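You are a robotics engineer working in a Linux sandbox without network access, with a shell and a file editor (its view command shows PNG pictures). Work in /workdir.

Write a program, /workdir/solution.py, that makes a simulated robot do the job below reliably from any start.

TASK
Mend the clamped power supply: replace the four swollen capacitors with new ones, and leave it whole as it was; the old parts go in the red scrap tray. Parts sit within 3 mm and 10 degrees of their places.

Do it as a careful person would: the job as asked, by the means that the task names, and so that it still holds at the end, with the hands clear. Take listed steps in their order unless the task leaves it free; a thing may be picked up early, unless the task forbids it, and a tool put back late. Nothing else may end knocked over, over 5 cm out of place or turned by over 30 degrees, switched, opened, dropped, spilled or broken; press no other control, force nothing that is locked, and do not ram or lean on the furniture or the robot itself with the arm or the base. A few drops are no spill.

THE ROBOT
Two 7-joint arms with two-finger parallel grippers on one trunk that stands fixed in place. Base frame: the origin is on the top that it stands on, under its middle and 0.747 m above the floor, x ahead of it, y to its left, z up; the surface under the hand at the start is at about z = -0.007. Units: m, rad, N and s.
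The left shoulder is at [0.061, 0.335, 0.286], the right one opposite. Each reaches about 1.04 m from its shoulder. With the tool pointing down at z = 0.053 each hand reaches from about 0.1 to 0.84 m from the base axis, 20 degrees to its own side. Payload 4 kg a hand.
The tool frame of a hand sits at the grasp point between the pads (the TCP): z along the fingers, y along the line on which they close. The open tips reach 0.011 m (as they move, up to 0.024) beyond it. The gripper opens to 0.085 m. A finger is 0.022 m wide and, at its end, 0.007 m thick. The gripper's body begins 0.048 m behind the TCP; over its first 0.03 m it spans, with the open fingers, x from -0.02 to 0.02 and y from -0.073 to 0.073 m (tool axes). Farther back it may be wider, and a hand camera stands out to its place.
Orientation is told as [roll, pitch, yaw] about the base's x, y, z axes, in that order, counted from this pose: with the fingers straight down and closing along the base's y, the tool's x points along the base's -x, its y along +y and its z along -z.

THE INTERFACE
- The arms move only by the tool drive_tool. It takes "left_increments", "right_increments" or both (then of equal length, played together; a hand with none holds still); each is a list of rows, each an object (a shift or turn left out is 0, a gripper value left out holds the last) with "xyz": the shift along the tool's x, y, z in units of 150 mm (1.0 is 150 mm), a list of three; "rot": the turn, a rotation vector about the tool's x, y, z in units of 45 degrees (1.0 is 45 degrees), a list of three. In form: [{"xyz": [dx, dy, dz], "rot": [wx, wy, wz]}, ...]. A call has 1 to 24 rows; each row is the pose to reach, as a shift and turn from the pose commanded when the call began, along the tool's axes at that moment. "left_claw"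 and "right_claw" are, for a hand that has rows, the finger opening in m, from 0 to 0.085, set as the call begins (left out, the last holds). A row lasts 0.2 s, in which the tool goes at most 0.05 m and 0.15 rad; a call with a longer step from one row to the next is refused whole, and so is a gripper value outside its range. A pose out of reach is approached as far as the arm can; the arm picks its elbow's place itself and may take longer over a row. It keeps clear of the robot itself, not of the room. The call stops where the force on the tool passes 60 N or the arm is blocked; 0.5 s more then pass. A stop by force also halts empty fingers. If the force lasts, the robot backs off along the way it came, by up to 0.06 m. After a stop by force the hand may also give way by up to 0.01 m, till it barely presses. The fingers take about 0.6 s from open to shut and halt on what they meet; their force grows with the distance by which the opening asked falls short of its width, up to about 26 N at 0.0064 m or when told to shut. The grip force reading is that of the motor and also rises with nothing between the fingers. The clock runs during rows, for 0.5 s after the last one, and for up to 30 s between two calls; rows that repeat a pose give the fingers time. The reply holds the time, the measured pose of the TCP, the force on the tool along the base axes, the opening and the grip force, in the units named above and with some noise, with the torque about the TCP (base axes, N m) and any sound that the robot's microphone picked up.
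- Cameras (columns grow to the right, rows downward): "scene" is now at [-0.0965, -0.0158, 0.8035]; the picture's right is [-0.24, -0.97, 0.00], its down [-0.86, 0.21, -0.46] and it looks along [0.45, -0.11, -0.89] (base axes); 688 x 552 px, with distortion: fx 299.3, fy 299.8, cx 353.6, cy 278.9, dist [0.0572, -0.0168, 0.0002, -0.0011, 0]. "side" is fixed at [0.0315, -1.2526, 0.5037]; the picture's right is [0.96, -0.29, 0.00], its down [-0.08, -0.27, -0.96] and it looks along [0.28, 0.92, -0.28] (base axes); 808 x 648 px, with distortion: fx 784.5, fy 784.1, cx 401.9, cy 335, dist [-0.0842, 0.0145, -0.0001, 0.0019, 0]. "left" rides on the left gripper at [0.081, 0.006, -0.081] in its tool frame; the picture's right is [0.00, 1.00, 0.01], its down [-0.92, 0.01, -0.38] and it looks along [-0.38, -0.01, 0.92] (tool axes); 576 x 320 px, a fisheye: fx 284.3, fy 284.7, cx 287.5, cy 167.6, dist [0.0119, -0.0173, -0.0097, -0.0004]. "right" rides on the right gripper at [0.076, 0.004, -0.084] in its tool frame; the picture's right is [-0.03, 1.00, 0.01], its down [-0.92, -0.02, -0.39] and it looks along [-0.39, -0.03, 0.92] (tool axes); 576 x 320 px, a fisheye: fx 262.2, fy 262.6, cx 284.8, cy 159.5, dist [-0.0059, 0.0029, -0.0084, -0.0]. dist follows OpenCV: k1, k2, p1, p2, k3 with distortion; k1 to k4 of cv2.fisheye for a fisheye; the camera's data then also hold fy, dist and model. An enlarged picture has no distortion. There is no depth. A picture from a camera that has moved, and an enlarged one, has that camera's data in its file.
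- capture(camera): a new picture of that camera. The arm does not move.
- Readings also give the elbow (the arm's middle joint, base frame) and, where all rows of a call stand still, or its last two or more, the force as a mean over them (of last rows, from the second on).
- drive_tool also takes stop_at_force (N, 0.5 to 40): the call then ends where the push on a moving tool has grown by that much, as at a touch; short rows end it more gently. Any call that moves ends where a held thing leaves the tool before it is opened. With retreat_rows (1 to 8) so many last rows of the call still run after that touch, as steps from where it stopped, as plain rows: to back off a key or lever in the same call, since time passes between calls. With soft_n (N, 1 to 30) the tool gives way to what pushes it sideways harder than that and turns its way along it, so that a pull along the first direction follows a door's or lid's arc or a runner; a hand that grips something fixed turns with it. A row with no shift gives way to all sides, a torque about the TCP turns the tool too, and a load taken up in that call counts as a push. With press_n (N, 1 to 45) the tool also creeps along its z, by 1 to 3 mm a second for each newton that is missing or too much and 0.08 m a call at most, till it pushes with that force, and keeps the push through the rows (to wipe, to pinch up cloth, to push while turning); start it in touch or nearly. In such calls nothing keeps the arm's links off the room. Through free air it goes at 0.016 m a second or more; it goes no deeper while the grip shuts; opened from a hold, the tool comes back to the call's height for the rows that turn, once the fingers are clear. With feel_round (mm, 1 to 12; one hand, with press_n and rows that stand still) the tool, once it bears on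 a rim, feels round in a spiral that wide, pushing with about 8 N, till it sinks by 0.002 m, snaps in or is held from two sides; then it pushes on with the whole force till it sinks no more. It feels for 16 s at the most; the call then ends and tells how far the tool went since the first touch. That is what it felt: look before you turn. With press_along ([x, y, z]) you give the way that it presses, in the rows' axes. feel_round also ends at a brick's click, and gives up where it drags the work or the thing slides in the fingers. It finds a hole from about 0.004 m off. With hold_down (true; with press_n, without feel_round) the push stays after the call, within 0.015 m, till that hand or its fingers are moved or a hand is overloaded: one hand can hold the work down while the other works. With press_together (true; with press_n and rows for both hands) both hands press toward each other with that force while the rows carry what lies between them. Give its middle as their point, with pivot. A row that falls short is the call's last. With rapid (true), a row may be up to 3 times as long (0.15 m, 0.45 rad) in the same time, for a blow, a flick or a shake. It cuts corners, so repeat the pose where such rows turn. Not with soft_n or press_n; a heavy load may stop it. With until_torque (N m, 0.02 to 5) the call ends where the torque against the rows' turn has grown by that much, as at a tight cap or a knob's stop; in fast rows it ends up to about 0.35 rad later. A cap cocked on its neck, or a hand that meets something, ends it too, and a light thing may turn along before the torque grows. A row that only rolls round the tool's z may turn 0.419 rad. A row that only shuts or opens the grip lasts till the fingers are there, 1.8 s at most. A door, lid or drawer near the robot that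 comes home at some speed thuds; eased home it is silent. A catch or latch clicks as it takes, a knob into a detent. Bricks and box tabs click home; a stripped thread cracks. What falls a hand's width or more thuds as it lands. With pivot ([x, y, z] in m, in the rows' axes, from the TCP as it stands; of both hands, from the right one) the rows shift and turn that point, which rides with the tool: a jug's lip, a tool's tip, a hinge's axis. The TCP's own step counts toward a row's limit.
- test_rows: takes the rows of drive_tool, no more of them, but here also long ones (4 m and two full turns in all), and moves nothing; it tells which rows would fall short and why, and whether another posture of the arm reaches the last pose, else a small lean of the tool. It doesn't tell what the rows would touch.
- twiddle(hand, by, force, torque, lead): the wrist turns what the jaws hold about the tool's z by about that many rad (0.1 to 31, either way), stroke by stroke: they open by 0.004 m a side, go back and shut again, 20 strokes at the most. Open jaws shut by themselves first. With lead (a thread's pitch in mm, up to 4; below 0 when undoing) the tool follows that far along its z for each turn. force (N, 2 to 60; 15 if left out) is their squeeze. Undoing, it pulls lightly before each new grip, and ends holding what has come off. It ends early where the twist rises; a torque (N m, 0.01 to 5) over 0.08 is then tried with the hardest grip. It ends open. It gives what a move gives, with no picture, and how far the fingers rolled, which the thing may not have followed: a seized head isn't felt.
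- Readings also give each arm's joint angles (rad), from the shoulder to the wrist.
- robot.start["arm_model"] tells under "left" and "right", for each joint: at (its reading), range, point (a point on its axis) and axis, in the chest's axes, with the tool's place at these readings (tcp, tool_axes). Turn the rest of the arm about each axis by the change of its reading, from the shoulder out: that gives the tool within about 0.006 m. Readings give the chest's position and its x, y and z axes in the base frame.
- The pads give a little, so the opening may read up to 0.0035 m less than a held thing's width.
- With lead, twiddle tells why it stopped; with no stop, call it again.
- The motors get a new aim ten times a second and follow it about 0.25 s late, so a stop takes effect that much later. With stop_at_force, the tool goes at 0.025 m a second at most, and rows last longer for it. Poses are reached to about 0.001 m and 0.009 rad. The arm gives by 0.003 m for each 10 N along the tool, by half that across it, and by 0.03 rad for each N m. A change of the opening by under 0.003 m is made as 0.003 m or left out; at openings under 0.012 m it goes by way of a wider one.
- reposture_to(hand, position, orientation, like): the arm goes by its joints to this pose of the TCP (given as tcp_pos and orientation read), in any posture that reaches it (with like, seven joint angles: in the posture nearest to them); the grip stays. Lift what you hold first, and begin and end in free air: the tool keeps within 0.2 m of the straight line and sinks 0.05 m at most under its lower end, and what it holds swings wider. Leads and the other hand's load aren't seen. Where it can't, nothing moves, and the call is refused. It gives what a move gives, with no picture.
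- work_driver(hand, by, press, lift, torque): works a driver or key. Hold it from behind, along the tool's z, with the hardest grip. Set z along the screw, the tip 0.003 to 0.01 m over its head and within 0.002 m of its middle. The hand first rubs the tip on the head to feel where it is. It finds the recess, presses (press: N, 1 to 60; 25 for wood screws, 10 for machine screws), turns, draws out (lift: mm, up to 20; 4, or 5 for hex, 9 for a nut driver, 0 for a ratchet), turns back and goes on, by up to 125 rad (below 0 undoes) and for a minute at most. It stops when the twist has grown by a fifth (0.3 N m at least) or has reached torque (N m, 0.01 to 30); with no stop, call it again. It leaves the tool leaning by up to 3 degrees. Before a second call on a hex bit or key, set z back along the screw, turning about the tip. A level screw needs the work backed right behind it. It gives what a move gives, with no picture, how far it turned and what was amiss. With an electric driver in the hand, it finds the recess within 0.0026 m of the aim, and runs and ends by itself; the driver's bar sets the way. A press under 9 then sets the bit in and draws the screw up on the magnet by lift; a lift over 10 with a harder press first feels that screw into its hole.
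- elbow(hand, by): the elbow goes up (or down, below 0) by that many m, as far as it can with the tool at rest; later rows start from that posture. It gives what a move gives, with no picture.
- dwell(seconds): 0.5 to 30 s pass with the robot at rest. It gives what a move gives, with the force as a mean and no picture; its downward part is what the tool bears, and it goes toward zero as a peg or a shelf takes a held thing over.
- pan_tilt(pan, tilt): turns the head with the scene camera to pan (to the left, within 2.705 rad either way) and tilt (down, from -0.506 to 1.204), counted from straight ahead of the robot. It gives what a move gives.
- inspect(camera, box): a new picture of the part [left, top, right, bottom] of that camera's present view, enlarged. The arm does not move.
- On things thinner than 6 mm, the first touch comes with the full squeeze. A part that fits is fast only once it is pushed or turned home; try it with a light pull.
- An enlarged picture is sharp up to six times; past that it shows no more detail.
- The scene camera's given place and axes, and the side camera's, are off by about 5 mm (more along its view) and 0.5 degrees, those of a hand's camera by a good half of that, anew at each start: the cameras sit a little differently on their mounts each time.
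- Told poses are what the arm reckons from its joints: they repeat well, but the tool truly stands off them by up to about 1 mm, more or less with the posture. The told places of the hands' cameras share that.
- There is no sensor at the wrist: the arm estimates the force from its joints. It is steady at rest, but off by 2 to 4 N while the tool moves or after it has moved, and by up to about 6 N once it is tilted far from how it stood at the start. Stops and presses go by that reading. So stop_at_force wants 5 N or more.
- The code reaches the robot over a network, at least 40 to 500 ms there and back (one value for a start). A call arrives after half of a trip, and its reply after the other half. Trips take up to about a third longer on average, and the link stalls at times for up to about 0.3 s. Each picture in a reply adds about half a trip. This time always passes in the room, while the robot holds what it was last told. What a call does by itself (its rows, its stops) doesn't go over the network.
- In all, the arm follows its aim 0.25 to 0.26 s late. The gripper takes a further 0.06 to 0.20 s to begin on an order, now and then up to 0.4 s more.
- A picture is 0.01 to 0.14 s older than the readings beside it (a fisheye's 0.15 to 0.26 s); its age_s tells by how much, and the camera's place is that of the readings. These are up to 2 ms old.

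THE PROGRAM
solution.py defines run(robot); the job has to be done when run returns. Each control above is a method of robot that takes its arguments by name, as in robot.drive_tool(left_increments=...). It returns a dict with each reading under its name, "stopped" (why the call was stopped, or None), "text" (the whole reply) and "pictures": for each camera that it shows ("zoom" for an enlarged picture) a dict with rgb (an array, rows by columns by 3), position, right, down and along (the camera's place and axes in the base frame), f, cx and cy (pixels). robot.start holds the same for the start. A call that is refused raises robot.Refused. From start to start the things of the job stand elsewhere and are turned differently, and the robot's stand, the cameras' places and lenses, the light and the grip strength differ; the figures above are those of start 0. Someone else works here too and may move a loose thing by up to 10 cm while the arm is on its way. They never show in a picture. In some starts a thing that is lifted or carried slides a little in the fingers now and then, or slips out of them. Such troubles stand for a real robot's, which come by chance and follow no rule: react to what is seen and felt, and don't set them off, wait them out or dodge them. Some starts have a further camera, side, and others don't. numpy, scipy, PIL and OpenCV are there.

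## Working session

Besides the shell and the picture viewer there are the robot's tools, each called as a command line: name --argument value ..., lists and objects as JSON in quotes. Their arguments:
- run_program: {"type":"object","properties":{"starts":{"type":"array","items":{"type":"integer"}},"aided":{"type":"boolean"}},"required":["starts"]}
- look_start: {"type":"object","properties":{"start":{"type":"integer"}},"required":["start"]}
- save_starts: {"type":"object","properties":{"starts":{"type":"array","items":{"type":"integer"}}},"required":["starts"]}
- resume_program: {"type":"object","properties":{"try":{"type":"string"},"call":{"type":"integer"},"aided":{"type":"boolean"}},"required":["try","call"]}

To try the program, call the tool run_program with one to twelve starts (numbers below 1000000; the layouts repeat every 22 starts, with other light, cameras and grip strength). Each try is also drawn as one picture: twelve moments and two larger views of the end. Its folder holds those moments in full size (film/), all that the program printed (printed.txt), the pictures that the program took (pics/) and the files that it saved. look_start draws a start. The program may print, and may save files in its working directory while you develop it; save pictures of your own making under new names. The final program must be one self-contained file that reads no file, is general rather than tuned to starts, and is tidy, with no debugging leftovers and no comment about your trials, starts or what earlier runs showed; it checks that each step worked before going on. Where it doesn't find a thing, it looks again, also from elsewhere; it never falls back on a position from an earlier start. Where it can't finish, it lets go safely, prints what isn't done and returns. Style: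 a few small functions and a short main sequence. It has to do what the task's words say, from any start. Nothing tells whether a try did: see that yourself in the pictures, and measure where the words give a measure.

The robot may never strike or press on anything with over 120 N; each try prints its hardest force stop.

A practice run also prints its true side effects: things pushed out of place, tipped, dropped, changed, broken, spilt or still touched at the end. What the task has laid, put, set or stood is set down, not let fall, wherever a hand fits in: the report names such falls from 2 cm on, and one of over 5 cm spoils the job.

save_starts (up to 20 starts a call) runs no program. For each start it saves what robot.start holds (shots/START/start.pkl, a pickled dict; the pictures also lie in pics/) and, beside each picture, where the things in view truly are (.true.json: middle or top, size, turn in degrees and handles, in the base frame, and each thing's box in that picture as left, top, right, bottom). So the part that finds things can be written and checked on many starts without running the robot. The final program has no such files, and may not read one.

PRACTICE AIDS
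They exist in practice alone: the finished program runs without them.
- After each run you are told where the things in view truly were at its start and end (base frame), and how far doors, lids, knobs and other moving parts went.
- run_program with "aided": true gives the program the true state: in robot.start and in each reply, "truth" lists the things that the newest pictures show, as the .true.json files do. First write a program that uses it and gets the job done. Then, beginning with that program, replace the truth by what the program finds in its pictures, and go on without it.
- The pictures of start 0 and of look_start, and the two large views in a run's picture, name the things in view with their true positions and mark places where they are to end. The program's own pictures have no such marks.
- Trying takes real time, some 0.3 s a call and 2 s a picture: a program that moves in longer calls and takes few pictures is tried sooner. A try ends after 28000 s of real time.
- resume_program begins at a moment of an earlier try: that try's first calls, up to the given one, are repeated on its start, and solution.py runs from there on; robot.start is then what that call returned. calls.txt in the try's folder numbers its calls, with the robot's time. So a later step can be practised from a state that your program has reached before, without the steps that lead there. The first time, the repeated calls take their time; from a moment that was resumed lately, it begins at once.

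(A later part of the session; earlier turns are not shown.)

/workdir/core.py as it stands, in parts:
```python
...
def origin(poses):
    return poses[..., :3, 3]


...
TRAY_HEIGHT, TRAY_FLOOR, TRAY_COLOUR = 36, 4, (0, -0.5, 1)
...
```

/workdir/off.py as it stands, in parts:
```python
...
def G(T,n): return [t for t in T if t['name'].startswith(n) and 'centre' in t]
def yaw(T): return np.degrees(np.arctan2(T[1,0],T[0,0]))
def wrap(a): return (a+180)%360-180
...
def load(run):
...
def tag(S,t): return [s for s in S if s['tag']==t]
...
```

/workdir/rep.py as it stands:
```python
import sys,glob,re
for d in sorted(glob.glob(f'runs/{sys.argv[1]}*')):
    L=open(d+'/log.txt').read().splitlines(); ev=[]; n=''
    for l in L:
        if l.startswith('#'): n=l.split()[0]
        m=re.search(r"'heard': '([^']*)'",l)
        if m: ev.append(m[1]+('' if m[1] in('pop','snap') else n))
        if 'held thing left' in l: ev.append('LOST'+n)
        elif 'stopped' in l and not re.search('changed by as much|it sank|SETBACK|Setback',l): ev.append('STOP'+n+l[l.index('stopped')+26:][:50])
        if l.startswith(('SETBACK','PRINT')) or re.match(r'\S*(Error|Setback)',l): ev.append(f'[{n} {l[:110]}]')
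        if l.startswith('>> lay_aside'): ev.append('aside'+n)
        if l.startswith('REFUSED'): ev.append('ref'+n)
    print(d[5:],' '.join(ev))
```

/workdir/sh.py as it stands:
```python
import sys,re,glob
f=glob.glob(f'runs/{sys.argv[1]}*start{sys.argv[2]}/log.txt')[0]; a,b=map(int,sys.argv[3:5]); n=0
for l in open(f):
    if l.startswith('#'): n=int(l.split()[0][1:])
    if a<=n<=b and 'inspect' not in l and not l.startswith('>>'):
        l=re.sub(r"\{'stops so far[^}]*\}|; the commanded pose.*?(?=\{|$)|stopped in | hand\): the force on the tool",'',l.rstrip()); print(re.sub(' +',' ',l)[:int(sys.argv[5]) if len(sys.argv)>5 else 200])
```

run_program --starts '[22,25,27,28,29,30,32,33,36,37,38,39]' --aided true

```text
start 22: the program ran to its end; ended at 867 s after 394 calls; force stops 0; side effects: none; picture: runs/021_start22/film.png
truly, at the start (base frame, m): new capacitor middle [0.476, 0.014, 0.015], turned 108.0 degrees; new capacitor middle [0.264, -0.302, 0.015], turned 77.0 degrees; new capacitor middle [0.47, -0.31, 0.001], turned -63.0 degrees; new capacitor middle [0.558, -0.245, 0.012], turned 155.0 degrees; swollen capacitor middle [0.347, -0.043, 0.041], turned -84.0 degrees; swollen capacitor middle [0.4, -0.037, 0.041], turned -84.0 degrees; swollen capacitor middle [0.32, -0.145, 0.039], turned -84.0 degrees; swollen capacitor middle [0.368, -0.14, 0.039], turned -84.0 degrees; red scrap tray top [0.34, 0.264, 0.008], turned 99.0 degrees; capacitor leaflet middle [0.62, 0.027, 0.127], turned -84.0 degrees; blue job board middle [0.464, 0.058, 0.004], turned -84.0 degrees; clamped power supply middle [0.362, -0.083, 0.026], turned -84.0 degrees; red scrap tray middle [0.34, 0.264, 0.022], turned 99.0 degrees
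truly, at the end (base frame, m): new capacitor middle [0.4, -0.037, 0.04], turned -84.0 degrees; new capacitor middle [0.347, -0.043, 0.04], turned -84.0 degrees; new capacitor middle [0.32, -0.145, 0.038], turned -84.0 degrees; new capacitor middle [0.368, -0.14, 0.038], turned -84.0 degrees; swollen capacitor middle [0.333, 0.234, 0.02], turned -130.0 degrees; swollen capacitor middle [0.36, 0.256, 0.019], turned 48.0 degrees; swollen capacitor middle [0.36, 0.292, 0.016], turned -137.0 degrees; swollen capacitor middle [0.315, 0.281, 0.016], turned -134.0 degrees; red scrap tray top [0.34, 0.264, 0.008], turned 99.0 degrees

start 25: the program ran to its end; ended at 678 s after 371 calls; force stops 0; side effects: none; picture: runs/021_start25/film.png
truly, at the start (base frame, m): new capacitor middle [0.327, -0.177, 0.021], turned 101.0 degrees; new capacitor middle [0.158, -0.099, 0.009], turned -169.0 degrees; new capacitor middle [0.389, -0.153, 0.017], turned 129.0 degrees; new capacitor middle [0.178, -0.033, 0.017], turned 93.0 degrees; swollen capacitor middle [0.443, 0.035, 0.047], turned -163.0 degrees; swollen capacitor middle [0.459, -0.018, 0.047], turned -163.0 degrees; swollen capacitor middle [0.334, 0.042, 0.045], turned -163.0 degrees; swollen capacitor middle [0.348, -0.006, 0.045], turned -163.0 degrees; red scrap tray top [0.736, 0.007, 0.012], turned 151.0 degrees; capacitor leaflet middle [0.506, -0.268, 0.134], turned -176.0 degrees; blue job board middle [0.542, -0.109, 0.009], turned -176.0 degrees; clamped power supply middle [0.405, 0.012, 0.031], turned -163.0 degrees
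truly, at the end (base frame, m): new capacitor middle [0.443, 0.035, 0.046], turned -163.0 degrees; new capacitor middle [0.459, -0.018, 0.046], turned -163.0 degrees; new capacitor middle [0.334, 0.042, 0.044], turned -163.0 degrees; new capacitor middle [0.348, -0.006, 0.044], turned -163.0 degrees; swollen capacitor middle [0.765, 0.018, 0.024], turned -120.0 degrees; swollen capacitor middle [0.709, 0.017, 0.024], turned -112.0 degrees; swollen capacitor middle [0.715, 0.054, 0.021], turned -122.0 degrees; swollen capacitor middle [0.737, -0.029, 0.021], turned -120.0 degrees; red scrap tray top [0.736, 0.007, 0.012], turned 151.0 degrees

start 27: the program ran to its end; ended at 451 s after 197 calls; force stops 0; side effects: none; picture: runs/021_start27/film.png
truly, at the start (base frame, m): new capacitor middle [0.197, 0.116, 0.016], turned -120.0 degrees; new capacitor middle [0.467, -0.142, 0.016], turned -136.0 degrees; new capacitor middle [0.176, 0.01, 0.013], turned 28.0 degrees; new capacitor middle [0.331, 0.132, 0.013], turned -101.0 degrees; swollen capacitor middle [0.452, 0.01, 0.044], turned -177.0 degrees; swollen capacitor middle [0.455, -0.048, 0.044], turned -177.0 degrees; swollen capacitor middle [0.343, 0.044, 0.042], turned -177.0 degrees; swollen capacitor middle [0.346, -0.008, 0.042], turned -177.0 degrees; red scrap tray top [0.774, 0.009, 0.008], turned -157.0 degrees; capacitor leaflet middle [0.505, -0.283, 0.13], turned -177.0 degrees; clamped power supply middle [0.408, -0.005, 0.027], turned -177.0 degrees; blue job board middle [0.546, -0.118, 0.004], turned -177.0 degrees; red scrap tray middle [0.774, 0.009, 0.022], turned -157.0 degrees
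truly, at the end (base frame, m): new capacitor middle [0.196, 0.114, 0.016], turned -106.0 degrees; new capacitor middle [0.467, -0.143, 0.016], turned -110.0 degrees; new capacitor middle [0.176, 0.01, 0.013], turned 18.0 degrees; new capacitor middle [0.331, 0.131, 0.013], turned -97.0 degrees; swollen capacitor middle [0.452, 0.01, 0.044], turned -177.0 degrees; swollen capacitor middle [0.605, -0.074, 0.022], turned 141.0 degrees; swollen capacitor middle [0.343, 0.044, 0.042], turned -177.0 degrees; swollen capacitor middle [0.346, -0.008, 0.042], turned -177.0 degrees; red scrap tray top [0.774, 0.009, 0.008], turned -157.0 degrees
Not done: scrapping a swollen large capacitor (the scrap tray is not to be found), and all that comes after it.

start 28: the program ran to its end; ended at 1321 s after 716 calls; force stops 0; side effects: pb new1 on the floor; picture: runs/021_start28/film.png
truly, at the start (base frame, m): new capacitor middle [0.129, 0.143, 0.007], turned -20.0 degrees; new capacitor middle [0.176, -0.071, 0.007], turned 97.0 degrees; new capacitor middle [0.365, 0.111, 0.004], turned 6.0 degrees; new capacitor middle [0.301, 0.109, 0.004], turned 24.0 degrees; swollen capacitor middle [0.469, -0.049, 0.044], turned 174.0 degrees; swollen capacitor middle [0.463, -0.102, 0.044], turned 174.0 degrees; swollen capacitor middle [0.375, -0.001, 0.042], turned 174.0 degrees; swollen capacitor middle [0.37, -0.049, 0.042], turned 174.0 degrees; red scrap tray top [0.735, -0.089, 0.01], turned 168.0 degrees; capacitor leaflet middle [0.485, -0.322, 0.13], turned 177.0 degrees; clamped power supply middle [0.427, -0.055, 0.029], turned 174.0 degrees; blue job board middle [0.539, -0.173, 0.007], turned 177.0 degrees; red scrap tray middle [0.735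, -0.089, 0.024], turned 168.0 degrees
truly, at the end (base frame, m): new capacitor middle [0.213, 0.522, -0.712], turned -29.0 degrees; new capacitor middle [0.463, -0.099, 0.042], turned 174.0 degrees; new capacitor middle [0.365, 0.111, 0.004], turned 6.0 degrees; new capacitor middle [0.301, 0.109, 0.004], turned 24.0 degrees; swollen capacitor middle [0.695, -0.111, 0.022], turned -147.0 degrees; swollen capacitor middle [0.711, -0.068, 0.022], turned -146.0 degrees; swollen capacitor middle [0.762, -0.052, 0.019], turned -150.0 degrees; swollen capacitor middle [0.737, -0.131, 0.019], turned -163.0 degrees; red scrap tray top [0.735, -0.089, 0.01], turned 168.0 degrees
solution.py:1171: RuntimeWarning: invalid value encountered in arccos
  apart = np.arccos(-axis(held.pose)[2])
solution.py:1376: RuntimeWarning: invalid value encountered in cast
  if isinstance(v,np.ndarray) and v.shape==(4,4): return f'{origin(v)*1e3} z{(axis(v)*100).round().astype(int)} x{(axis(v,0)*100).round().astype(int)}'
Not done: fitting a new large capacitor (no new large capacitor is to be found), and all that comes after it.

start 29: the program ran to its end; ended at 755 s after 399 calls; force stops 0; side effects: none; picture: runs/021_start29/film.png
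truly, at the start (base frame, m): new capacitor middle [0.405, -0.155, 0.015], turned 10.0 degrees; new capacitor middle [0.364, 0.144, 0.015], turned -86.0 degrees; new capacitor middle [0.365, -0.154, 0.011], turned -62.0 degrees; new capacitor middle [0.289, 0.209, -0.001], turned 94.0 degrees; swollen capacitor middle [0.432, 0.014, 0.042], turned -169.0 degrees; swollen capacitor middle [0.443, -0.042, 0.042], turned -169.0 degrees; swollen capacitor middle [0.321, 0.032, 0.04], turned -169.0 degrees; swollen capacitor middle [0.331, -0.018, 0.04], turned -169.0 degrees; red scrap tray top [0.75, 0.017, 0.006], turned -5.0 degrees; clamped power supply middle [0.391, -0.006, 0.026], turned -169.0 degrees; capacitor leaflet middle [0.521, -0.274, 0.133], turned -175.0 degrees; blue job board middle [0.556, -0.109, 0.002], turned -175.0 degrees; red scrap tray middle [0.75, 0.017, 0.019], turned -5.0 degrees
truly, at the end (base frame, m): new capacitor middle [0.432, 0.014, 0.04], turned -169.0 degrees; new capacitor middle [0.443, -0.042, 0.04], turned -169.0 degrees; new capacitor middle [0.321, 0.032, 0.038], turned -169.0 degrees; new capacitor middle [0.331, -0.017, 0.039], turned -169.0 degrees; swollen capacitor middle [0.764, 0.033, 0.018], turned 114.0 degrees; swollen capacitor middle [0.724, 0.003, 0.018], turned -64.0 degrees; swollen capacitor middle [0.716, 0.046, 0.015], turned -63.0 degrees; swollen capacitor middle [0.767, -0.009, 0.015], turned -62.0 degrees; red scrap tray top [0.751, 0.017, 0.006], turned -5.0 degrees

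start 30: the program ran to its end; ended at 732 s after 382 calls; force stops 0; side effects: none; picture: runs/021_start30/film.png
truly, at the start (base frame, m): new capacitor middle [0.14, 0.016, 0.009], turned -108.0 degrees; new capacitor middle [0.172, 0.174, 0.009], turned -58.0 degrees; new capacitor middle [0.253, -0.18, 0.017], turned -63.0 degrees; new capacitor middle [0.378, -0.168, 0.017], turned 21.0 degrees; swollen capacitor middle [0.432, -0.003, 0.046], turned 178.0 degrees; swollen capacitor middle [0.431, -0.057, 0.046], turned 178.0 degrees; swollen capacitor middle [0.334, 0.037, 0.044], turned 178.0 degrees; swollen capacitor middle [0.333, -0.011, 0.044], turned 178.0 degrees; red scrap tray top [0.705, -0.035, 0.013], turned -84.0 degrees; capacitor leaflet middle [0.488, -0.289, 0.136], turned -179.0 degrees; blue job board middle [0.531, -0.136, 0.008], turned -179.0 degrees; clamped power supply middle [0.39, -0.013, 0.031], turned 178.0 degrees; red scrap tray middle [0.705, -0.035, 0.026], turned -84.0 degrees
truly, at the end (base frame, m): new capacitor middle [0.432, -0.003, 0.045], turned 178.0 degrees; new capacitor middle [0.431, -0.056, 0.045], turned 178.0 degrees; new capacitor middle [0.334, 0.038, 0.042], turned 178.0 degrees; new capacitor middle [0.333, -0.01, 0.042], turned 178.0 degrees; swollen capacitor middle [0.675, -0.013, 0.024], turned -178.0 degrees; swollen capacitor middle [0.713, -0.017, 0.024], turned -178.0 degrees; swollen capacitor middle [0.691, -0.068, 0.021], turned -178.0 degrees; swollen capacitor middle [0.738, -0.062, 0.021], turned 5.0 degrees; red scrap tray top [0.705, -0.035, 0.013], turned -84.0 degrees

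start 32: the program ran to its end; ended at 774 s after 391 calls; force stops 0; side effects: none; picture: runs/021_start32/film.png
truly, at the start (base frame, m): new capacitor middle [0.237, -0.313, 0.022], turned 167.0 degrees; new capacitor middle [0.511, -0.158, 0.022], turned 109.0 degrees; new capacitor middle [0.222, -0.205, 0.019], turned 171.0 degrees; new capacitor middle [0.256, -0.271, 0.019], turned -17.0 degrees; swollen capacitor middle [0.343, -0.063, 0.049], turned -86.0 degrees; swollen capacitor middle [0.399, -0.06, 0.049], turned -86.0 degrees; swollen capacitor middle [0.312, -0.169, 0.047], turned -86.0 degrees; swollen capacitor middle [0.361, -0.165, 0.047], turned -86.0 degrees; red scrap tray top [0.334, 0.237, 0.014], turned -84.0 degrees; capacitor leaflet middle [0.628, -0.001, 0.136], turned -86.0 degrees; blue job board middle [0.468, 0.037, 0.01], turned -86.0 degrees; clamped power supply middle [0.357, -0.106, 0.033], turned -86.0 degrees; red scrap tray middle [0.334, 0.237, 0.028], turned -84.0 degrees
truly, at the end (base frame, m): new capacitor middle [0.343, -0.063, 0.047], turned -86.0 degrees; new capacitor middle [0.399, -0.06, 0.047], turned -86.0 degrees; new capacitor middle [0.361, -0.165, 0.046], turned -86.0 degrees; new capacitor middle [0.312, -0.169, 0.046], turned -86.0 degrees; swollen capacitor middle [0.332, 0.21, 0.026], turned 171.0 degrees; swollen capacitor middle [0.371, 0.215, 0.026], turned -13.0 degrees; swollen capacitor middle [0.319, 0.267, 0.023], turned -10.0 degrees; swollen capacitor middle [0.355, 0.271, 0.023], turned -10.0 degrees; red scrap tray top [0.334, 0.237, 0.014], turned -84.0 degrees

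start 33: the program ran to its end; ended at 830 s after 426 calls; force stops 0; side effects: none; picture: runs/021_start33/film.png
truly, at the start (base frame, m): new capacitor middle [0.502, -0.068, 0.019], turned -149.0 degrees; new capacitor middle [0.505, -0.153, 0.019], turned 83.0 degrees; new capacitor middle [0.478, -0.011, 0.016], turned 81.0 degrees; new capacitor middle [0.544, -0.321, 0.004], turned -168.0 degrees; swollen capacitor middle [0.341, -0.043, 0.045], turned -86.0 degrees; swollen capacitor middle [0.395, -0.038, 0.045], turned -86.0 degrees; swollen capacitor middle [0.312, -0.144, 0.042], turned -86.0 degrees; swollen capacitor middle [0.36, -0.14, 0.042], turned -86.0 degrees; red scrap tray top [0.332, 0.248, 0.011], turned 95.0 degrees; capacitor leaflet middle [0.615, 0.021, 0.133], turned -86.0 degrees; blue job board middle [0.461, 0.055, 0.007], turned -86.0 degrees; clamped power supply middle [0.356, -0.083, 0.029], turned -86.0 degrees; red scrap tray middle [0.332, 0.248, 0.025], turned 95.0 degrees
truly, at the end (base frame, m): new capacitor middle [0.395, -0.039, 0.043], turned -86.0 degrees; new capacitor middle [0.341, -0.043, 0.043], turned -86.0 degrees; new capacitor middle [0.312, -0.144, 0.041], turned -86.0 degrees; new capacitor middle [0.36, -0.14, 0.042], turned -86.0 degrees; swollen capacitor middle [0.336, 0.265, 0.023], turned 111.0 degrees; swollen capacitor middle [0.293, 0.242, 0.023], turned -72.0 degrees; swollen capacitor middle [0.33, 0.233, 0.02], turned -81.0 degrees; swollen capacitor middle [0.365, 0.241, 0.02], turned 102.0 degrees; red scrap tray top [0.332, 0.248, 0.011], turned 95.0 degrees

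start 36: the program ran to its end; ended at 650 s after 343 calls; force stops 0; side effects: none; picture: runs/021_start36/film.png
truly, at the start (base frame, m): new capacitor middle [0.477, -0.286, 0.015], turned 96.0 degrees; new capacitor middle [0.501, -0.16, 0.015], turned 136.0 degrees; new capacitor middle [0.518, -0.107, 0.011], turned 38.0 degrees; new capacitor middle [0.56, -0.261, 0.011], turned 51.0 degrees; swollen capacitor middle [0.334, -0.038, 0.043], turned -85.0 degrees; swollen capacitor middle [0.391, -0.033, 0.043], turned -85.0 degrees; swollen capacitor middle [0.304, -0.148, 0.04], turned -85.0 degrees; swollen capacitor middle [0.356, -0.143, 0.04], turned -85.0 degrees; red scrap tray top [0.34, 0.292, 0.006], turned 110.0 degrees; capacitor leaflet middle [0.631, 0.046, 0.134], turned -85.0 degrees; blue job board middle [0.464, 0.08, 0.002], turned -85.0 degrees; clamped power supply middle [0.35, -0.082, 0.026], turned -85.0 degrees; red scrap tray middle [0.34, 0.292, 0.019], turned 110.0 degrees
truly, at the end (base frame, m): new capacitor middle [0.334, -0.038, 0.041], turned -85.0 degrees; new capacitor middle [0.392, -0.033, 0.041], turned -85.0 degrees; new capacitor middle [0.356, -0.143, 0.039], turned -85.0 degrees; new capacitor middle [0.304, -0.148, 0.039], turned -85.0 degrees; swollen capacitor middle [0.329, 0.258, 0.019], turned -139.0 degrees; swollen capacitor middle [0.354, 0.289, 0.019], turned 39.0 degrees; swollen capacitor middle [0.382, 0.263, 0.024], turned 125.0 degrees; swollen capacitor middle [0.304, 0.306, 0.015], turned 44.0 degrees; red scrap tray top [0.34, 0.292, 0.006], turned 110.0 degrees

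start 37: the program ran to its end; ended at 747 s after 364 calls; force stops 0; side effects: none; picture: runs/021_start37/film.png
truly, at the start (base frame, m): new capacitor middle [0.201, -0.244, 0.018], turned 106.0 degrees; new capacitor middle [0.213, -0.315, 0.018], turned -117.0 degrees; new capacitor middle [0.312, -0.332, 0.021], turned -96.0 degrees; new capacitor middle [0.487, -0.137, 0.014], turned -23.0 degrees; swollen capacitor middle [0.336, -0.082, 0.045], turned -90.0 degrees; swollen capacitor middle [0.392, -0.082, 0.045], turned -90.0 degrees; swollen capacitor middle [0.298, -0.186, 0.042], turned -90.0 degrees; swollen capacitor middle [0.348, -0.185, 0.042], turned -90.0 degrees; red scrap tray top [0.356, 0.238, 0.01], turned 89.0 degrees; blue job board middle [0.462, 0.018, 0.006], turned -90.0 degrees; clamped power supply middle [0.348, -0.125, 0.029], turned -90.0 degrees; capacitor leaflet middle [0.62, -0.029, 0.13], turned -90.0 degrees; red scrap tray middle [0.356, 0.238, 0.024], turned 89.0 degrees
truly, at the end (base frame, m): new capacitor middle [0.336, -0.082, 0.043], turned -90.0 degrees; new capacitor middle [0.391, -0.082, 0.044], turned -90.0 degrees; new capacitor middle [0.298, -0.186, 0.041], turned -90.0 degrees; new capacitor middle [0.348, -0.185, 0.042], turned -90.0 degrees; swollen capacitor middle [0.349, 0.219, 0.022], turned -11.0 degrees; swollen capacitor middle [0.39, 0.219, 0.022], turned -14.0 degrees; swollen capacitor middle [0.33, 0.268, 0.018], turned -9.0 degrees; swollen capacitor middle [0.369, 0.265, 0.018], turned -20.0 degrees; red scrap tray top [0.356, 0.238, 0.01], turned 89.0 degrees

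start 38: the program ran to its end; ended at 856 s after 441 calls; force stops 1, the hardest at 79 N; side effects: pb new3 is still touched; picture: runs/021_start38/film.png
truly, at the start (base frame, m): new capacitor middle [0.502, -0.089, 0.016], turned -68.0 degrees; new capacitor middle [0.307, -0.379, 0.011], turned -71.0 degrees; new capacitor middle [0.149, -0.226, 0.009], turned 27.0 degrees; new capacitor middle [0.205, -0.164, 0.013], turned -177.0 degrees; swollen capacitor middle [0.34, -0.076, 0.044], turned -90.0 degrees; swollen capacitor middle [0.398, -0.076, 0.044], turned -90.0 degrees; swollen capacitor middle [0.301, -0.183, 0.042], turned -90.0 degrees; swollen capacitor middle [0.352, -0.183, 0.042], turned -90.0 degrees; red scrap tray top [0.359, 0.242, 0.007], turned 94.0 degrees; clamped power supply middle [0.352, -0.121, 0.027], turned -90.0 degrees; blue job board middle [0.476, 0.02, 0.004], turned -90.0 degrees; capacitor leaflet middle [0.64, -0.029, 0.134], turned -90.0 degrees; red scrap tray middle [0.359, 0.242, 0.02], turned 94.0 degrees
truly, at the end (base frame, m): new capacitor middle [0.398, -0.076, 0.042], turned -90.0 degrees; new capacitor middle [0.339, -0.076, 0.042], turned -90.0 degrees; new capacitor middle [0.456, 0.065, 0.667], turned -8.0 degrees; new capacitor middle [0.352, -0.183, 0.04], turned -90.0 degrees; swollen capacitor middle [0.336, 0.236, 0.02], turned -28.0 degrees; swollen capacitor middle [0.378, 0.263, 0.02], turned 153.0 degrees; swollen capacitor middle [0.396, 0.229, 0.016], turned -32.0 degrees; swollen capacitor middle [0.335, 0.272, 0.016], turned -23.0 degrees; red scrap tray top [0.359, 0.242, 0.007], turned 94.0 degrees
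solution.py:1171: RuntimeWarning: invalid value encountered in arccos
  apart = np.arccos(-axis(held.pose)[2])
solution.py:1376: RuntimeWarning: invalid value encountered in cast
  if isinstance(v,np.ndarray) and v.shape==(4,4): return f'{origin(v)*1e3} z{(axis(v)*100).round().astype(int)} x{(axis(v,0)*100).round().astype(int)}'
  r = _umath_linalg.det(a, signature=signature)

start 39: the program ran to its end; ended at 679 s after 389 calls; force stops 0; side effects: none; picture: runs/021_start39/film.png
truly, at the start (base frame, m): new capacitor middle [0.464, -0.211, 0.014], turned 151.0 degrees; new capacitor middle [0.432, -0.395, 0.002], turned -93.0 degrees; new capacitor middle [0.509, -0.411, -0.001], turned -146.0 degrees; new capacitor middle [0.34, -0.396, -0.001], turned 179.0 degrees; swollen capacitor middle [0.32, -0.105, 0.041], turned -93.0 degrees; swollen capacitor middle [0.376, -0.108, 0.041], turned -93.0 degrees; swollen capacitor middle [0.276, -0.207, 0.039], turned -93.0 degrees; swollen capacitor middle [0.326, -0.209, 0.039], turned -93.0 degrees; red scrap tray top [0.368, 0.184, 0.005], turned 80.0 degrees; clamped power supply middle [0.329, -0.149, 0.025], turned -93.0 degrees; blue job board middle [0.457, -0.02, 0.002], turned -93.0 degrees; capacitor leaflet middle [0.613, -0.076, 0.127], turned -93.0 degrees; red scrap tray middle [0.368, 0.184, 0.018], turned 80.0 degrees
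truly, at the end (base frame, m): new capacitor middle [0.376, -0.108, 0.04], turned -93.0 degrees; new capacitor middle [0.32, -0.105, 0.039], turned -93.0 degrees; new capacitor middle [0.327, -0.209, 0.037], turned -93.0 degrees; new capacitor middle [0.276, -0.207, 0.038], turned -93.0 degrees; swollen capacitor middle [0.349, 0.156, 0.018], turned -26.0 degrees; swollen capacitor middle [0.402, 0.147, 0.018], turned -32.0 degrees; swollen capacitor middle [0.356, 0.215, 0.014], turned -26.0 degrees; swollen capacitor middle [0.389, 0.203, 0.014], turned -34.0 degrees; red scrap tray top [0.368, 0.184, 0.005], turned 80.0 degrees
```

```bash
cd /workdir; python rep.py 021 | sed 's/ ref#[0-9]*//g; s/SETBACK //g; s/pop pop pop pop/4pop/' | cut -c1-700; python sh.py 021 27 26 50 140 | grep -v "drive\|repos"; grep -h "feel_round" runs/021*/log.txt | sed -E "s/.*'press_n': ([0-9]+).*hand\): ([a-z ]{12}).*touch': (.*)/\1 \2 \3/" | grep -v "^16 it sank.*snap" | cut -c1-200
```

```text
021_start22 4pop snap aside#205 snap snap aside#325 snap
021_start25 4pop snap aside#207 snap snap snap
021_start27 pop [#69 the scrap tray is not to be found] aside#69 [#100 the scrap tray is not to be found] [#124 the scrap tray is not to be found] [#148 the scrap tray is not to be found] [#172 the scrap tray is not to be found] [#196 the scrap tray is not to be found]
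021_start28 4pop LOST#156 [#156 the right hand doesn't hold the capacitor] thud#179 LOST#179 LOST#179 [#179 the right arm was stopped on its way (stopped (right hand): the held thing left the tool; the commande] thud#180 aside#194 snap pop snap [#363 no new large capacitor is to be found] [#429 no new large capacitor is to be found] [#495 no new large capacitor is to be found] [#568 no new large capacitor is to be found] [#641 no new large capacitor is to be found] [#714 no new large capacitor is to be found]
021_start29 4pop snap aside#203 snap snap aside#321 aside#342 snap
021_start30 4pop snap aside#204 snap snap aside#324 snap
021_start32 4pop snap aside#212 snap snap aside#329 snap
021_start33 4pop snap snap snap aside#308 [#361 the capacitor sits askew in the fingers] aside#362 snap
021_start36 4pop snap snap snap snap
021_start37 4pop snap snap snap aside#300 snap
021_start38 4pop snap STOP#207force on the tool passed its limit at 79 N (the re [#207 the right arm was stopped on its way (stopped (right hand): the force on the tool passed its limit at ] aside#208 snap snap [#345 the right arm can't get there (it found no way there; nothing moved)] aside#348 [#396 the right arm can't get there (it found no way there; nothing moved)] aside#399 [#427 numpy.linalg.LinAlgError: SVD did not converge]
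021_start39 4pop snap aside#211 snap snap aside#331 snap
<< fit_rectangle ([221.6 -30.6 15.3] z[ 0 0 100] x[-100 -5 0], 1.000, 0.532)
<< measure_mat [ 545.2 -118.3 3.3] z[ 0 0 100] x[-100 -5 0]
<< find_tray ([768.6 6.8 39.3] z[ 0 0 100] x[-39 92 0], [78.5 71.8])
BENCH ([ 545.2 -118.3 3.3] z[ 0 0 100] x[-100 -5 0], [407.3 -4.4 29.3] z[ 0 0 100] x[-100 -5 0], 0.997, ([768.6 6.8 39.3] z[ 0 0 100] x[-39 
<< pull_out None
<< fit_rectangle ([776.5 12.7 39.3] z[ 0 0 100] x[-38 92 0], 1.000, 0.480)
#375 829 drive l [ 319.5 -147.5   65.1] [  -2    1 -133] F [-6.2  5.4 10.9] w 16.5 q3 0.02 {'press_n': 16, 'feel_round': 3, 'press_along': [-0.011999712002073594, 0.008999230517015898, 0.9998875040533
#245 465 drive l [ 461.4 -101.4   68.5] [  1   0 177] F [ 1.5 -4.7  6.4] w 23.1 q3 0.02 {'press_n': 16, 'feel_round': 3, 'press_along': [-0.004999979166692706, 0.0069998553343702625, 0.999963000432331
#254 494 drive l [464.9 -98.3  68. ] [   0   -4 -179] F [ 0.1 -5.3  8.3] w 22.8 q3 0.02 {'press_n': 16, 'feel_round': 3, 'press_along': [0.07193780812232355, 0.02293838722369906, 0.9971453164680321]} 
24 it sank and  [0.0002, 0.004, -0.0109], 'heard': 'snap'}
#279 544 drive l [ 360.4 -147.6   67.6] [  1   1 -84] F [8.1 1.6 6.1] w 16.4 q3 0.07 {'press_n': 16, 'feel_round': 3, 'press_along': [-0.02999550020249566, 0.006996793095439312, 0.9995255448731571]}  
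#356 699 drive l [ 312.5 -142.9   68.9] [  1  -3 -85] F [-5.2 -1.7  7.1] w 16.4 q3 0.04 {'press_n': 16, 'feel_round': 3, 'press_along': [0.03998933418663417, -0.025976275881936996, 0.9988623960499341]
16 it sank and  [-0.0018, 0.0011, -0.0049]}
```

```bash
cd /workdir && python sh.py 021 28 147 157 150; python sh.py 021 28 169 180 170; echo; python sh.py 021 38 194 209 170; echo; python sh.py 021 38 334 347 140 | grep -v drive
```

```text
#147 272 drive r [266.6 15.7 115.5] [ 0 0 -150] F [ 0.1 -1.7 0.3] w 84.8 q3 -0.03 {'right_claw': 0.085}
<< find_capacitor <small [304.5 98.9 4. ] z[-39 92 7] x[30 5 95]>
<< plan_pick (-1.979, aside, left, [170.7 -72.2 24.2] z[ -1 4 -100] x[99 13 -1], 0.044)
<< plan_pick (-0.070, foot, right, [125.2 130.5 27.6] z[ -2 -3 -100] x[34 94 -4], 0.032)
#149 279 repos r [126.2 132.8 97.7] [ 0 -2 -110] F [ 0.8 -2.3 1.8] w 84.8 q3 -0.02
#150 280 drive r [126.5 132.8 97.7] [ 0 -2 -110] F [ 0.7 -2.3 1.7] w 60.1 q3 -0.02 {'right_claw': 0.06}
<< drift [-0. -1.1 -0. ]
#152 282 drive r [126.1 130.3 55.4] [ 0 -2 -110] F [ 1.6 -2.2 1.1] w 32.0 q3 -0.02 {'right_claw': 0.0321}
#153 284 drive r [125. 129.4 27.2] [ 0 -2 -110] F [ 0.7 -1.9 1.6] w 32.0 q3 -0.02 {'stop_at_force': 8}
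#154 286 drive r [125. 129.3 27.2] [ 0 -2 -110] F [ 0.8 -1.9 1.8] w 22.8 q3 -0.02 {'right_claw': 0.0}
#155 287 drive r [125.1 130.1 39.4] [ 0 -2 -110] F [ 1.2 -0.9 -0.1] w 22.8 q3 -0.02
#156 289 drive r [126.2 131.3 91.6] [ 0 -2 -110] F [ 0.6 -0.5 0. ] w 0.0 q3 -0.03 row 5 (right hand): the held thing left the tool
SETBACK the right hand doesn't hold the capacitor
#157 290 drive r [126.9 132.8 132.2] [ 0 -2 -110] F [ 1.2 -0.7 1.1] w 0.0 q3 -0.03
#169 308 drive r [131.3 63.9 100.3] [ -14 -4 -150] F [1.9 0.3 1.4] w 84.8 q3 -0.1 {'right_claw': 0.085}
<< find_capacitor <large [140.7 169.2 25.6] z[ 1 0 -100] x[45 89 1]>
<< plan_pick (-1.979, aside, left, [170.7 -72.2 24.2] z[ -1 4 -100] x[99 13 -1], 0.044)
<< plan_pick (-0.055, foot, right, [140.5 169.2 38.1] z[ 1 0 -100] x[38 93 1], 0.032)
#171 315 repos r [139.4 168.8 107.4] [ 1 0 -112] F [ 0.6 -1.1 1.1] w 84.8 q3 -0.03
#172 317 drive r [139.3 168.8 108.5] [ 1 0 -112] F [ 0.6 -1.1 1. ] w 60.1 q3 -0.03 {'right_claw': 0.06}
<< drift [-0.1 -0.3 0. ]
#174 318 drive r [140.4 168.5 66. ] [ 1 0 -112] F [ 0.5 -1.9 0.2] w 32.0 q3 -0.03 {'right_claw': 0.0321}
#175 321 drive r [140.1 169.1 37.6] [ 1 0 -112] F [ 1.2 -0.4 1.5] w 32.0 q3 -0.03 {'stop_at_force': 8}
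#176 322 drive r [140.2 169.1 38. ] [ 1 0 -112] F [ 1.3 -0.5 1.9] w 22.8 q3 -0.03 {'right_claw': 0.0}
#177 324 drive r [140.3 169.2 50.6] [ 1 0 -112] F [ 0.8 -0.9 -0.3] w 22.8 q3 -0.03
#178 326 drive r [139.2 168.6 128.2] [ 1 0 -112] F [ 0.7 -1.3 -0.4] w 22.8 q3 -0.02
<< plan_meeting ([nan nan nan] z[-9223372036854775808 -9223372036854775808 -9223372036854775808] x[-9223372036854775808 -9223372036854775808 -9223372036854775808], [nan n
#179 331 repos r [157.3 234.9 322.2] [ -3 16 -113] F [ 1. 2.6 -13.1] w 0.0 q3 -0.07 stopped (right hand): the held thing left the tool{'heard': 'thud'}
SETBACK the right arm was stopped on its way (stopped (right hand): the held thing left the tool
#180 332 drive r [151.4 213.5 423.2] [ -4 22 -114] F [0.2 0.5 0.1] w 0.0 q3 -0.08 {'heard': 'thud'}

<< spot_new_parts ([ 312.9 -375.4 14.4], [ 209.3 -163.8 14.4], [ 152.8 -222.7 14.4])
<< plan_pick (-0.450, foot, right, [ 311.4 -381. 38.6] z[-29 19 -94] x[ 77 -53 -34], 0.034)
#196 383 repos r [ 331.4 -394.2 103.7] [ 1 -20 145] F [ 0.1 0.8 -1.4] w 60.4 q3 -0.01
#197 384 drive r [ 331.8 -394.2 103.9] [ 0 -20 145] F [ 0. 0.8 -1.5] w 60.4 q3 -0.01 {'right_claw': 0.06}
<< drift [-0. -0.1 0. ]
#199 386 drive r [ 318.9 -386.3 64.4] [ 0 -20 145] F [-1.2 1.1 -0.6] w 33.4 q3 -0.01 {'right_claw': 0.0338}
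#200 388 drive r [ 311.2 -381.1 38.7] [ 0 -20 145] F [-1.2 1.7 -1.9] w 33.4 q3 -0.02 {'stop_at_force': 8}
#201 390 drive r [ 311.2 -380.8 38.8] [ 0 -20 145] F [-0.9 1.8 -1.5] w 24.3 q3 -0.02 {'right_claw': 0.0}
#202 391 drive r [ 315.1 -383.8 50.2] [ 0 -20 145] F [-0.9 1.5 -2.5] w 24.3 q3 -0.01
#203 393 drive r [ 337.6 -398.2 123.8] [ 0 -20 145] F [-1.4 1.5 -2.5] w 24.3 q3 0.0
<< plan_meeting ([423.6 -87.1 172.7] z[42 88 23] x[-19 -16 97], [443.1 -42.8 199.8] z[-32 -76 -57] x[ 93 -36 -5])
#204 398 repos r [ 491.7 -446.2 660. ] [-17 41 144] F [ 2.5 -3. 0.3] w 24.3 q3 0.03
REFUSED reposture_to it found no way there; nothing moved
#205 401 repos r [ 520.8 -614. 717.2] [ 60 33 -159] F [ 2.6 -2.6 0.9] w 24.3 q3 -0.02
#206 404 repos r [ 584.6 -620.1 852.5] [ 99 -22 -147] F [ 1.8 -1. 1. ] w 24.3 q3 -0.02
REFUSED reposture_to it found no way there; nothing moved
REFUSED reposture_to it found no way there; nothing moved
#207 407 repos r [ 747.3 -547.3 671. ] [ 84 -30 -118] F [-1.9 -3.1 2.9] w 24.3 q3 -0.07 stopped (right passed its limit at 79 N (the readings are from after the stop)
SETBACK the right arm was stopped on its way (stopped (right passed its limit at 79 N (the readings are from after the stop)
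#208 408 drive r [ 714.4 -526.6 674.4] [ 83 -30 -118] F [ 3.5 -4.3 1. ] w 24.3 q3 -0.07
#209 410 repos r [ 589.2 -601. 815.1] [ 93 -21 -140] F [ 3.2 -1.6 1.3] w 24.3 q3 -0.02
REFUSED reposture_to it found no way there; nothing moved

<< spot_new_parts ([ 152.8 -222.7 14.4])
<< plan_pick (-0.460, foot, left, [ 152.6 -227.4 32. ] z[-35 6 -94] x[ 93 -14 -35], 0.027)
#335 658 repos l [ 176.6 -231.7 97.1] [ 0 -21 172] F [ 1.8 -0.9 0.9] w 30.4 q3 -0.02
<< drift [-0.2 0.5 0. ]
<< plan_meeting ([394.3 -14.9 207.7] z[-28 -78 -56] x[-33 -47 82], [376.4 -58.5 192.3] z[38 90 23] x[-92 36 12])
#343 681 repos l [394.5 -15.1 207.6] [-12 55 56] F [ 0.1 -2.2 1.3] w 17.5 q3 -0.02
REFUSED reposture_to it found no way there; nothing moved
#345 685 repos r [ 410. -180.5 253.3] [-29 -54 155] F [-1.9 5.8 -3.5] w 60.4 q3 0.01
REFUSED reposture_to it found no way there; nothing moved
REFUSED reposture_to it found no way there; nothing moved
SETBACK the right arm can't get there (it found no way there; nothing moved)
#347 690 repos r [ 420.8 -330. 801.7] [-26 56 149] F [ 1.5 -3.5 1.5] w 60.4 q3 -0.01
```

```bash
cd /workdir && python sh.py 021 28 226 297 215 | sed -E "s/ q3 \S+//; s/\{'(left|right)_claw[^}]*\}//; s/, 'feel_round.*\]\} row/ row/" | grep -v "find_stripe\|repos" | cut -c1-170; grep -n "fit_rectangle\|BENCH" runs/021_start28/log.txt | sed -n 6,9p
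```

```text
#226 420 drive l [439. 197.5 112. ] [-19 -52 -65] F [ 2.6 -2.6 1.6] w 37.3 {'stop_at_force': 8}
#227 422 drive l [439.2 197.5 112.1] [-19 -52 -65] F [ 3.1 -2.5 1.4] w 23.1 
<< take_by_top <large [-0. 0. 39.1] z[ 0 0 -100] x[ 6 -100 0]>
#228 423 drive r [438.7 154.3 103.9] [ 3 32 -90] F [0.4 0.5 1.3] w 35.6 
#229 424 drive r [435.5 118. 164. ] [ 3 32 -90] F [2.3 0.9 0.6] w 35.6
#234 436 drive l [ 456.2 -132. 128.6] [ 0 0 177] F [ 1.8 -1.4 -1.7] w 23.1
#236 438 drive l [459.1 -72.2 128.9] [ 0 0 177] F [ 0.2 -0.2 -2.2] w 23.1
<< fit_seat (<large [ 462.4 -102.7 29.7] z[ 0 0 100] x[11 99 0]>, 0.762)
#238 441 drive l [ 462.2 -103.3 103.6] [ 0 0 177] F [ 0.1 0. -1.4] w 23.1
<< fit_top (<large [ 463. -103.6 65.4] z[ 0 0 100] x[11 99 0]>, 1.346)
#240 443 drive l [ 460.9 -102.5 79.8] [ 0 0 177] F [ 0.7 -0.4 -1. ] w 23.1
<< fit_top (<large [ 461.5 -102.7 41.2] z[ 1 1 100] x[11 99 -1]>, 1.212)
#242 445 drive l [ 461.4 -102.6 77. ] [ 0 0 177] F [ 0.3 -0.8 -1.3] w 23.1
#243 446 drive l [ 461.4 -102.8 77.2] [ 0 0 177] F [ 0.4 -0.8 -1.1] w 23.1
#244 448 drive l [ 461.4 -103.2 74.4] [ 0 0 177] F [ 0.7 -1.1 -0.6] w 23.1 {'stop_at_force': 6} row 9 (left changed by as much as was asked
#245 465 drive l [ 461.4 -101.4 68.5] [ 1 0 177] F [ 1.5 -4.7 6.4] w 23.1 {'press_n': 16, 'feel_round': 3, 'press_along': [-0.004999979166692706, 0.0069998553343702625, 0
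#246 467 drive l [461.2 -98.6 69.1] [ 0 0 177] F [ 5.4 -7. -10.9] w 23.1
#247 469 drive l [ 462.2 -100.3 109.1] [ -1 0 177] F [-1. 0.2 -1.8] w 23.1
<< fit_top (<large [ 464.5 -100.6 72.5] z[ -8 2 100] x[13 99 -1]>, 1.353)
#249 471 drive l [ 462.6 -103.1 77.4] [ -1 -4 178] F [ 0.2 -0.9 -1.2] w 23.1
<< fit_top (<large [ 462.6 -102.7 40.8] z[ 0 0 100] x[11 99 0]>, 1.228)
#251 473 drive l [ 461.9 -103.2 74.8] [ -1 -4 178] F [-0.2 -1.1 -1.4] w 23.1
#252 474 drive l [ 462. -103.3 75. ] [ -1 -4 178] F [-0.2 -1.1 -1.4] w 23.1
#253 476 drive l [ 462.8 -102.7 72.7] [ -1 -4 178] F [ 0.1 -1. -0.8] w 23.1 {'stop_at_force': 6} row 8 (left changed by as much as was asked
#254 494 drive l [464.9 -98.3 68. ] [ 0 -4 -179] F [ 0.1 -5.3 8.3] w 22.8 {'press_n': 16, 'feel_round': 3, 'press_along': [0.07193780812232355, 0.02293838722369906, 0.997
#255 495 drive l [464.9 -92.1 73.1] [ -1 -4 -179] F [ 1.2 -0.4 -0.8] w 22.8
#256 497 drive l [ 463.4 -102.9 101.8] [ -1 -4 178] F [ 1.4 -0.6 -1.6] w 22.8
<< fit_top (<large [ 461.9 -102.6 69. ] z[ 8 -1 100] x[17 99 0]>, 1.306)
#258 499 drive l [ 462. -103.1 75.4] [ -1 0 -179] F [ 0.1 -0.8 -0.7] w 22.8
<< fit_top (<large [ 463.2 -103. 42.6] z[ 0 0 100] x[11 99 0]>, 1.216)
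#260 501 drive l [ 462. -103.2 71.7] [ -1 0 -179] F [ 0.7 -0.7 -0.4] w 22.8
#261 502 drive l [ 460.9 -103.2 72. ] [ -1 0 -179] F [ 0.9 -0.9 -0.6] w 22.8
#262 504 drive l [ 460.9 -103. 68.7] [ -1 0 -179] F [ 0.5 -1. 0.4] w 22.8 {'stop_at_force': 6} row 8 (left changed by as much as was asked
#263 521 drive l [461.1 -99.3 57.9] [ 0 0 -176] F [ 1. -1.1 -1.8] w 22.8 {'press_n': 24 row 5 (left hand): i
#264 522 drive l [461.1 -99.2 59.1] [ 0 0 -176] F [ 0.5 -0.5 -1.1] w 35.6 
#265 524 drive l [460.8 -98.7 119. ] [ 0 0 -176] F [ 0.9 -0.9 -1.5] w 35.6
<< press_home None
#266 526 drive l [ 442.6 -125.3 118.7] [ 0 0 -176] F [ 0.6 -0.9 -2.1] w 60.7 
#268 527 drive l [439.3 -76.2 118.4] [ 0 0 -176] F [ 1.2 -0.6 -1.9] w 60.7 
<< fit_top (<large [462.5 -99.2 29.6] z[ -2 0 100] x[ 10 100 0]>, 1.240)
#270 530 drive l [ 420.9 -102.1 118.2] [ 0 0 -176] F [ 0.9 0.1 -1.4] w 60.7 
#272 532 drive l [416.8 -52.6 118.6] [ 0 0 -176] F [ 1.7 -0.3 -1.9] w 60.7 
<< fit_top (<large [462.8 -99. 29.8] z[ -2 0 100] x[ 10 100 0]>, 1.265)
#274 534 drive l [461.6 -98. 108.9] [ 0 1 -176] F [ 0. -0.3 -2.3] w 37.6 
#275 535 drive l [461.4 -99.1 97.8] [ 0 1 -176] F [ 1. -1.3 -1.9] w 37.6 
#276 538 drive l [461.6 -99.2 69.2] [ 0 1 -176] F [ 0.6 0.4 -0.8] w 37.6 {'stop_at_force': 8}
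#277 539 drive l [461.7 -99.3 69.7] [ 0 1 -176] F [ 0.6 0.6 -0.3] w 22.8 
<< take_by_top <large [ 0. 0. 39.1] z[ 0 0 -100] x[ 17 -99 0]>
#278 541 drive l [462.4 -98.6 81.8] [ 0 1 -176] F [ 0.6 -0.3 -1.1] w 22.8 {'heard': 'pop'}
#279 542 drive l [460.8 -99.4 129.5] [ 0 1 -176] F [ 1.7 -0.8 -0.1] w 22.8
#281 545 drive l [ 459.9 -132.7 128.7] [ 0 0 -177] F [ 1.8 -0.8 -2. ] w 22.8
#283 547 drive l [456.2 -72.7 128.5] [ 0 0 -177] F [ 1.8 -0.5 -1.8] w 22.8
<< fit_seat (<large [462.6 -99. 30.4] z[ 0 0 100] x[11 99 0]>, 0.788)
#285 549 drive l [462.5 -98.3 104. ] [ 0 0 -176] F [ 0.9 -1.1 -1.5] w 22.8
<< fit_top (<large [463.6 -98.5 65. ] z[ 2 0 100] x[11 99 -1]>, 1.326)
#287 552 drive l [460.3 -98.4 81.3] [ 0 1 -176] F [-0.3 -1.3 -0.7] w 22.8
<< fit_top (<large [461.3 -99. 42.5] z[ 0 1 100] x[ 9 100 -1]>, 1.238)
#289 553 drive l [461.4 -98.7 78.3] [ 0 1 -176] F [-0.3 -1.2 -0.5] w 22.8
#290 554 drive l [461.5 -98.8 78.5] [ 0 1 -176] F [-0.3 -1.3 -0.4] w 22.8
#291 557 drive l [461.3 -99. 74.6] [ 0 1 -176] F [ 0.3 -1.3 -0.2] w 22.8 {'stop_at_force': 6} row 9 (left changed by as much as was asked
#292 561 drive l [462.1 -99.3 69.6] [ -1 1 -176] F [-0.1 -1.5 -0.2] w 22.8 {'press_n': 16 row 5 (left hand):
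#293 563 drive l [462.1 -99.3 69.5] [ -1 1 -176] F [-0.2 -1.3 -0.7] w 35.6 
#294 565 drive l [460.9 -99.8 129.2] [ -1 1 -176] F [ 1.9 -0.2 -1.3] w 35.6
<< press_home None
#295 566 drive l [ 442.5 -125.6 128.3] [ -1 1 -176] F [ 1.6 -0.4 -1.5] w 60.7 
#297 568 drive l [439.4 -75.9 129.3] [ -1 1 -176] F [ 0.7 0. -1.6] w 60.7 
13:<< fit_rectangle ([589.4  57.3  96.7] z[-38  92   0] x[   0    0 -100], 1.000, 0.773)
18:<< fit_rectangle ([583.6 -40.   94.3] z[-38 -92   0] x[   0    0 -100], 1.000, 0.844)
26:<< fit_rectangle ([426.4 -55.5  28.1] z[  0   0 100] x[-99  11   0], 0.992, 0.628)
27:<< fit_rectangle ([433.6 -53.6  28.1] z[  0   0 100] x[-99  11   0], 1.000, 0.584)
```

```bash
cd /workdir
cat > t4.py <<'E'
from off import *
from core import *
for r in sorted(glob.glob('runs/021*')+glob.glob('runs/019*')):
    S=load(r[5:]); n=int(r.split('start')[1])%22; T=pickle.load(open(f'data/survey{n}.pkl','rb'))['truth']; B=tag(S,'bench')[0]['bench']
    m=G(T,'blue job')[0]; t=[x for x in T if 'tray' in x['name'] and 'top' in x][0]
    cs=[x['out'][2] for x in tag(S,'fit_rectangle') if x['args'][3] is not None and list(x['args'][3])==list(TRAY_COLOUR)]
    oc=[round(x['out'][2],2) for x in tag(S,'fit_rectangle')[4:10]]
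    print(r[5:],'mat',(origin(B.mat)-m['centre'])*1e3,round(wrap(yaw(B.mat)-m['yaw']),1),'tray',(origin(B.tray[0])-t['top'])[:2]*1e3,round((yaw(B.tray[0])-t['yaw']+45)%90-45),(B.tray[1]*2-np.sort(t['size'])[::-1]-.006)*1e3,round(min(cs),2),oc)
E
python t4.py
```

```text
019_start23 mat [-0.7 -0.2  0.9] 0.1 tray [-0.5  0.5] 0 [ 0.3 -0.3] 0.62 [0.36, 0.76, 0.77, 0.53, 0.41, 0.23]
019_start24 mat [-1.5  0.   1.6] 0.3 tray [ 0.1 -0.6] 0 [3.1 0.4] 0.72 [0.41, 0.86, 0.76, 0.51, 0.48, 0.44]
019_start26 mat [ 0.7 -2.   0.4] -0.3 tray [-0.2 -1. ] 0 [-3.  -2.3] 0.69 [0.36, 0.81, 0.77, 0.52, 0.55, 0.5]
019_start31 mat [-0.8 -1.6 -0.5] -0.0 tray [-1.9  0.7] 0 [-1.4  0.2] 0.7 [0.48, 0.75, 0.82, 0.59, 0.68, 0.47]
019_start35 mat [-0.1  0.1 -0.3] -0.4 tray [ 1.2 -0.7] 0 [-3.2 -3.5] 0.72 [0.37, 0.82, 0.83, 0.54, 0.67, 0.5]
019_start38 mat [-0.9  0.  -1.3] 0.7 tray [ 0.8 -1.2] 0 [-2.4 -2.5] 0.72 [0.38, 0.85, 0.84, 0.53, 0.58, 0.45]
021_start22 mat [ 2.  -0.9  0.3] -0.3 tray [-0.4  1. ] 0 [-2.2 -0.9] 0.71 [0.37, 0.85, 0.82, 0.52, 0.62, 0.39]
021_start25 mat [ 1.7 -0.6 -0.7] 0.1 tray [-0.3 -1.6] 0 [-4.9 -3.1] 0.59 [0.39, 0.79, 0.79, 0.62, 0.65, 0.36]
021_start27 mat [-0.8 -0.3 -0.7] -0.2 tray [-5.4 -2.2] 0 [-0.   8.6] 0.36 [0.45, 0.77, 0.79, 0.58, 0.59, 0.39]
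021_start28 mat [-0.8  0.2 -1.4] 0.1 tray [-0.5 -0.1] 0 [ 0.1 -0. ] 0.84 [0.45, 0.77, 0.84, 0.63, 0.58, 0.45]
021_start29 mat [ 0.9 -2.7  0.8] -0.5 tray [-0.4  1.8] 0 [-3.8 -3.2] 0.72 [0.45, 0.76, 0.81, 0.58, 0.59, 0.48]
021_start30 mat [ 0.6 -0.8  1.5] 0.3 tray [0. 1.] 0 [-0.6 -1.3] 0.69 [0.38, 0.82, 0.8, 0.5, 0.48, 0.34]
021_start32 mat [ 0.8  2.1 -0.1] -0.2 tray [0.  1.2] 0 [-0.1 -0.4] 0.74 [0.36, 0.83, 0.85, 0.49, 0.57, 0.4]
021_start33 mat [-2.2 -1.1  0.4] 0.8 tray [ 1.3 -1. ] 0 [-3.4 -2.9] 0.66 [0.42, 0.86, 0.83, 0.52, 0.6, 0.46]
021_start36 mat [1.4 0.6 0.5] 0.4 tray [0.9 0.1] 0 [-3.6 -4.2] 0.83 [0.47, 0.81, 0.88, 0.56, 0.65, 0.4]
021_start37 mat [-1.2 -0.4 -1.1] 0.4 tray [0.8 0.6] 1 [-2. -1.] 0.72 [0.34, 0.87, 0.82, 0.67, 0.67, 0.47]
021_start38 mat [-0.9 -1.4  0.4] 0.6 tray [ 0.8 -1.1] 0 [-3.7 -3.7] 0.74 [0.37, 0.84, 0.8, 0.57, 0.57, 0.45]
021_start39 mat [ 0.4  0.9 -0.6] 0.3 tray [ 0.4 -0.1] 1 [-2.9 -2.5] 0.79 [0.35, 0.83, 0.83, 0.63, 0.66, 0.47]
```

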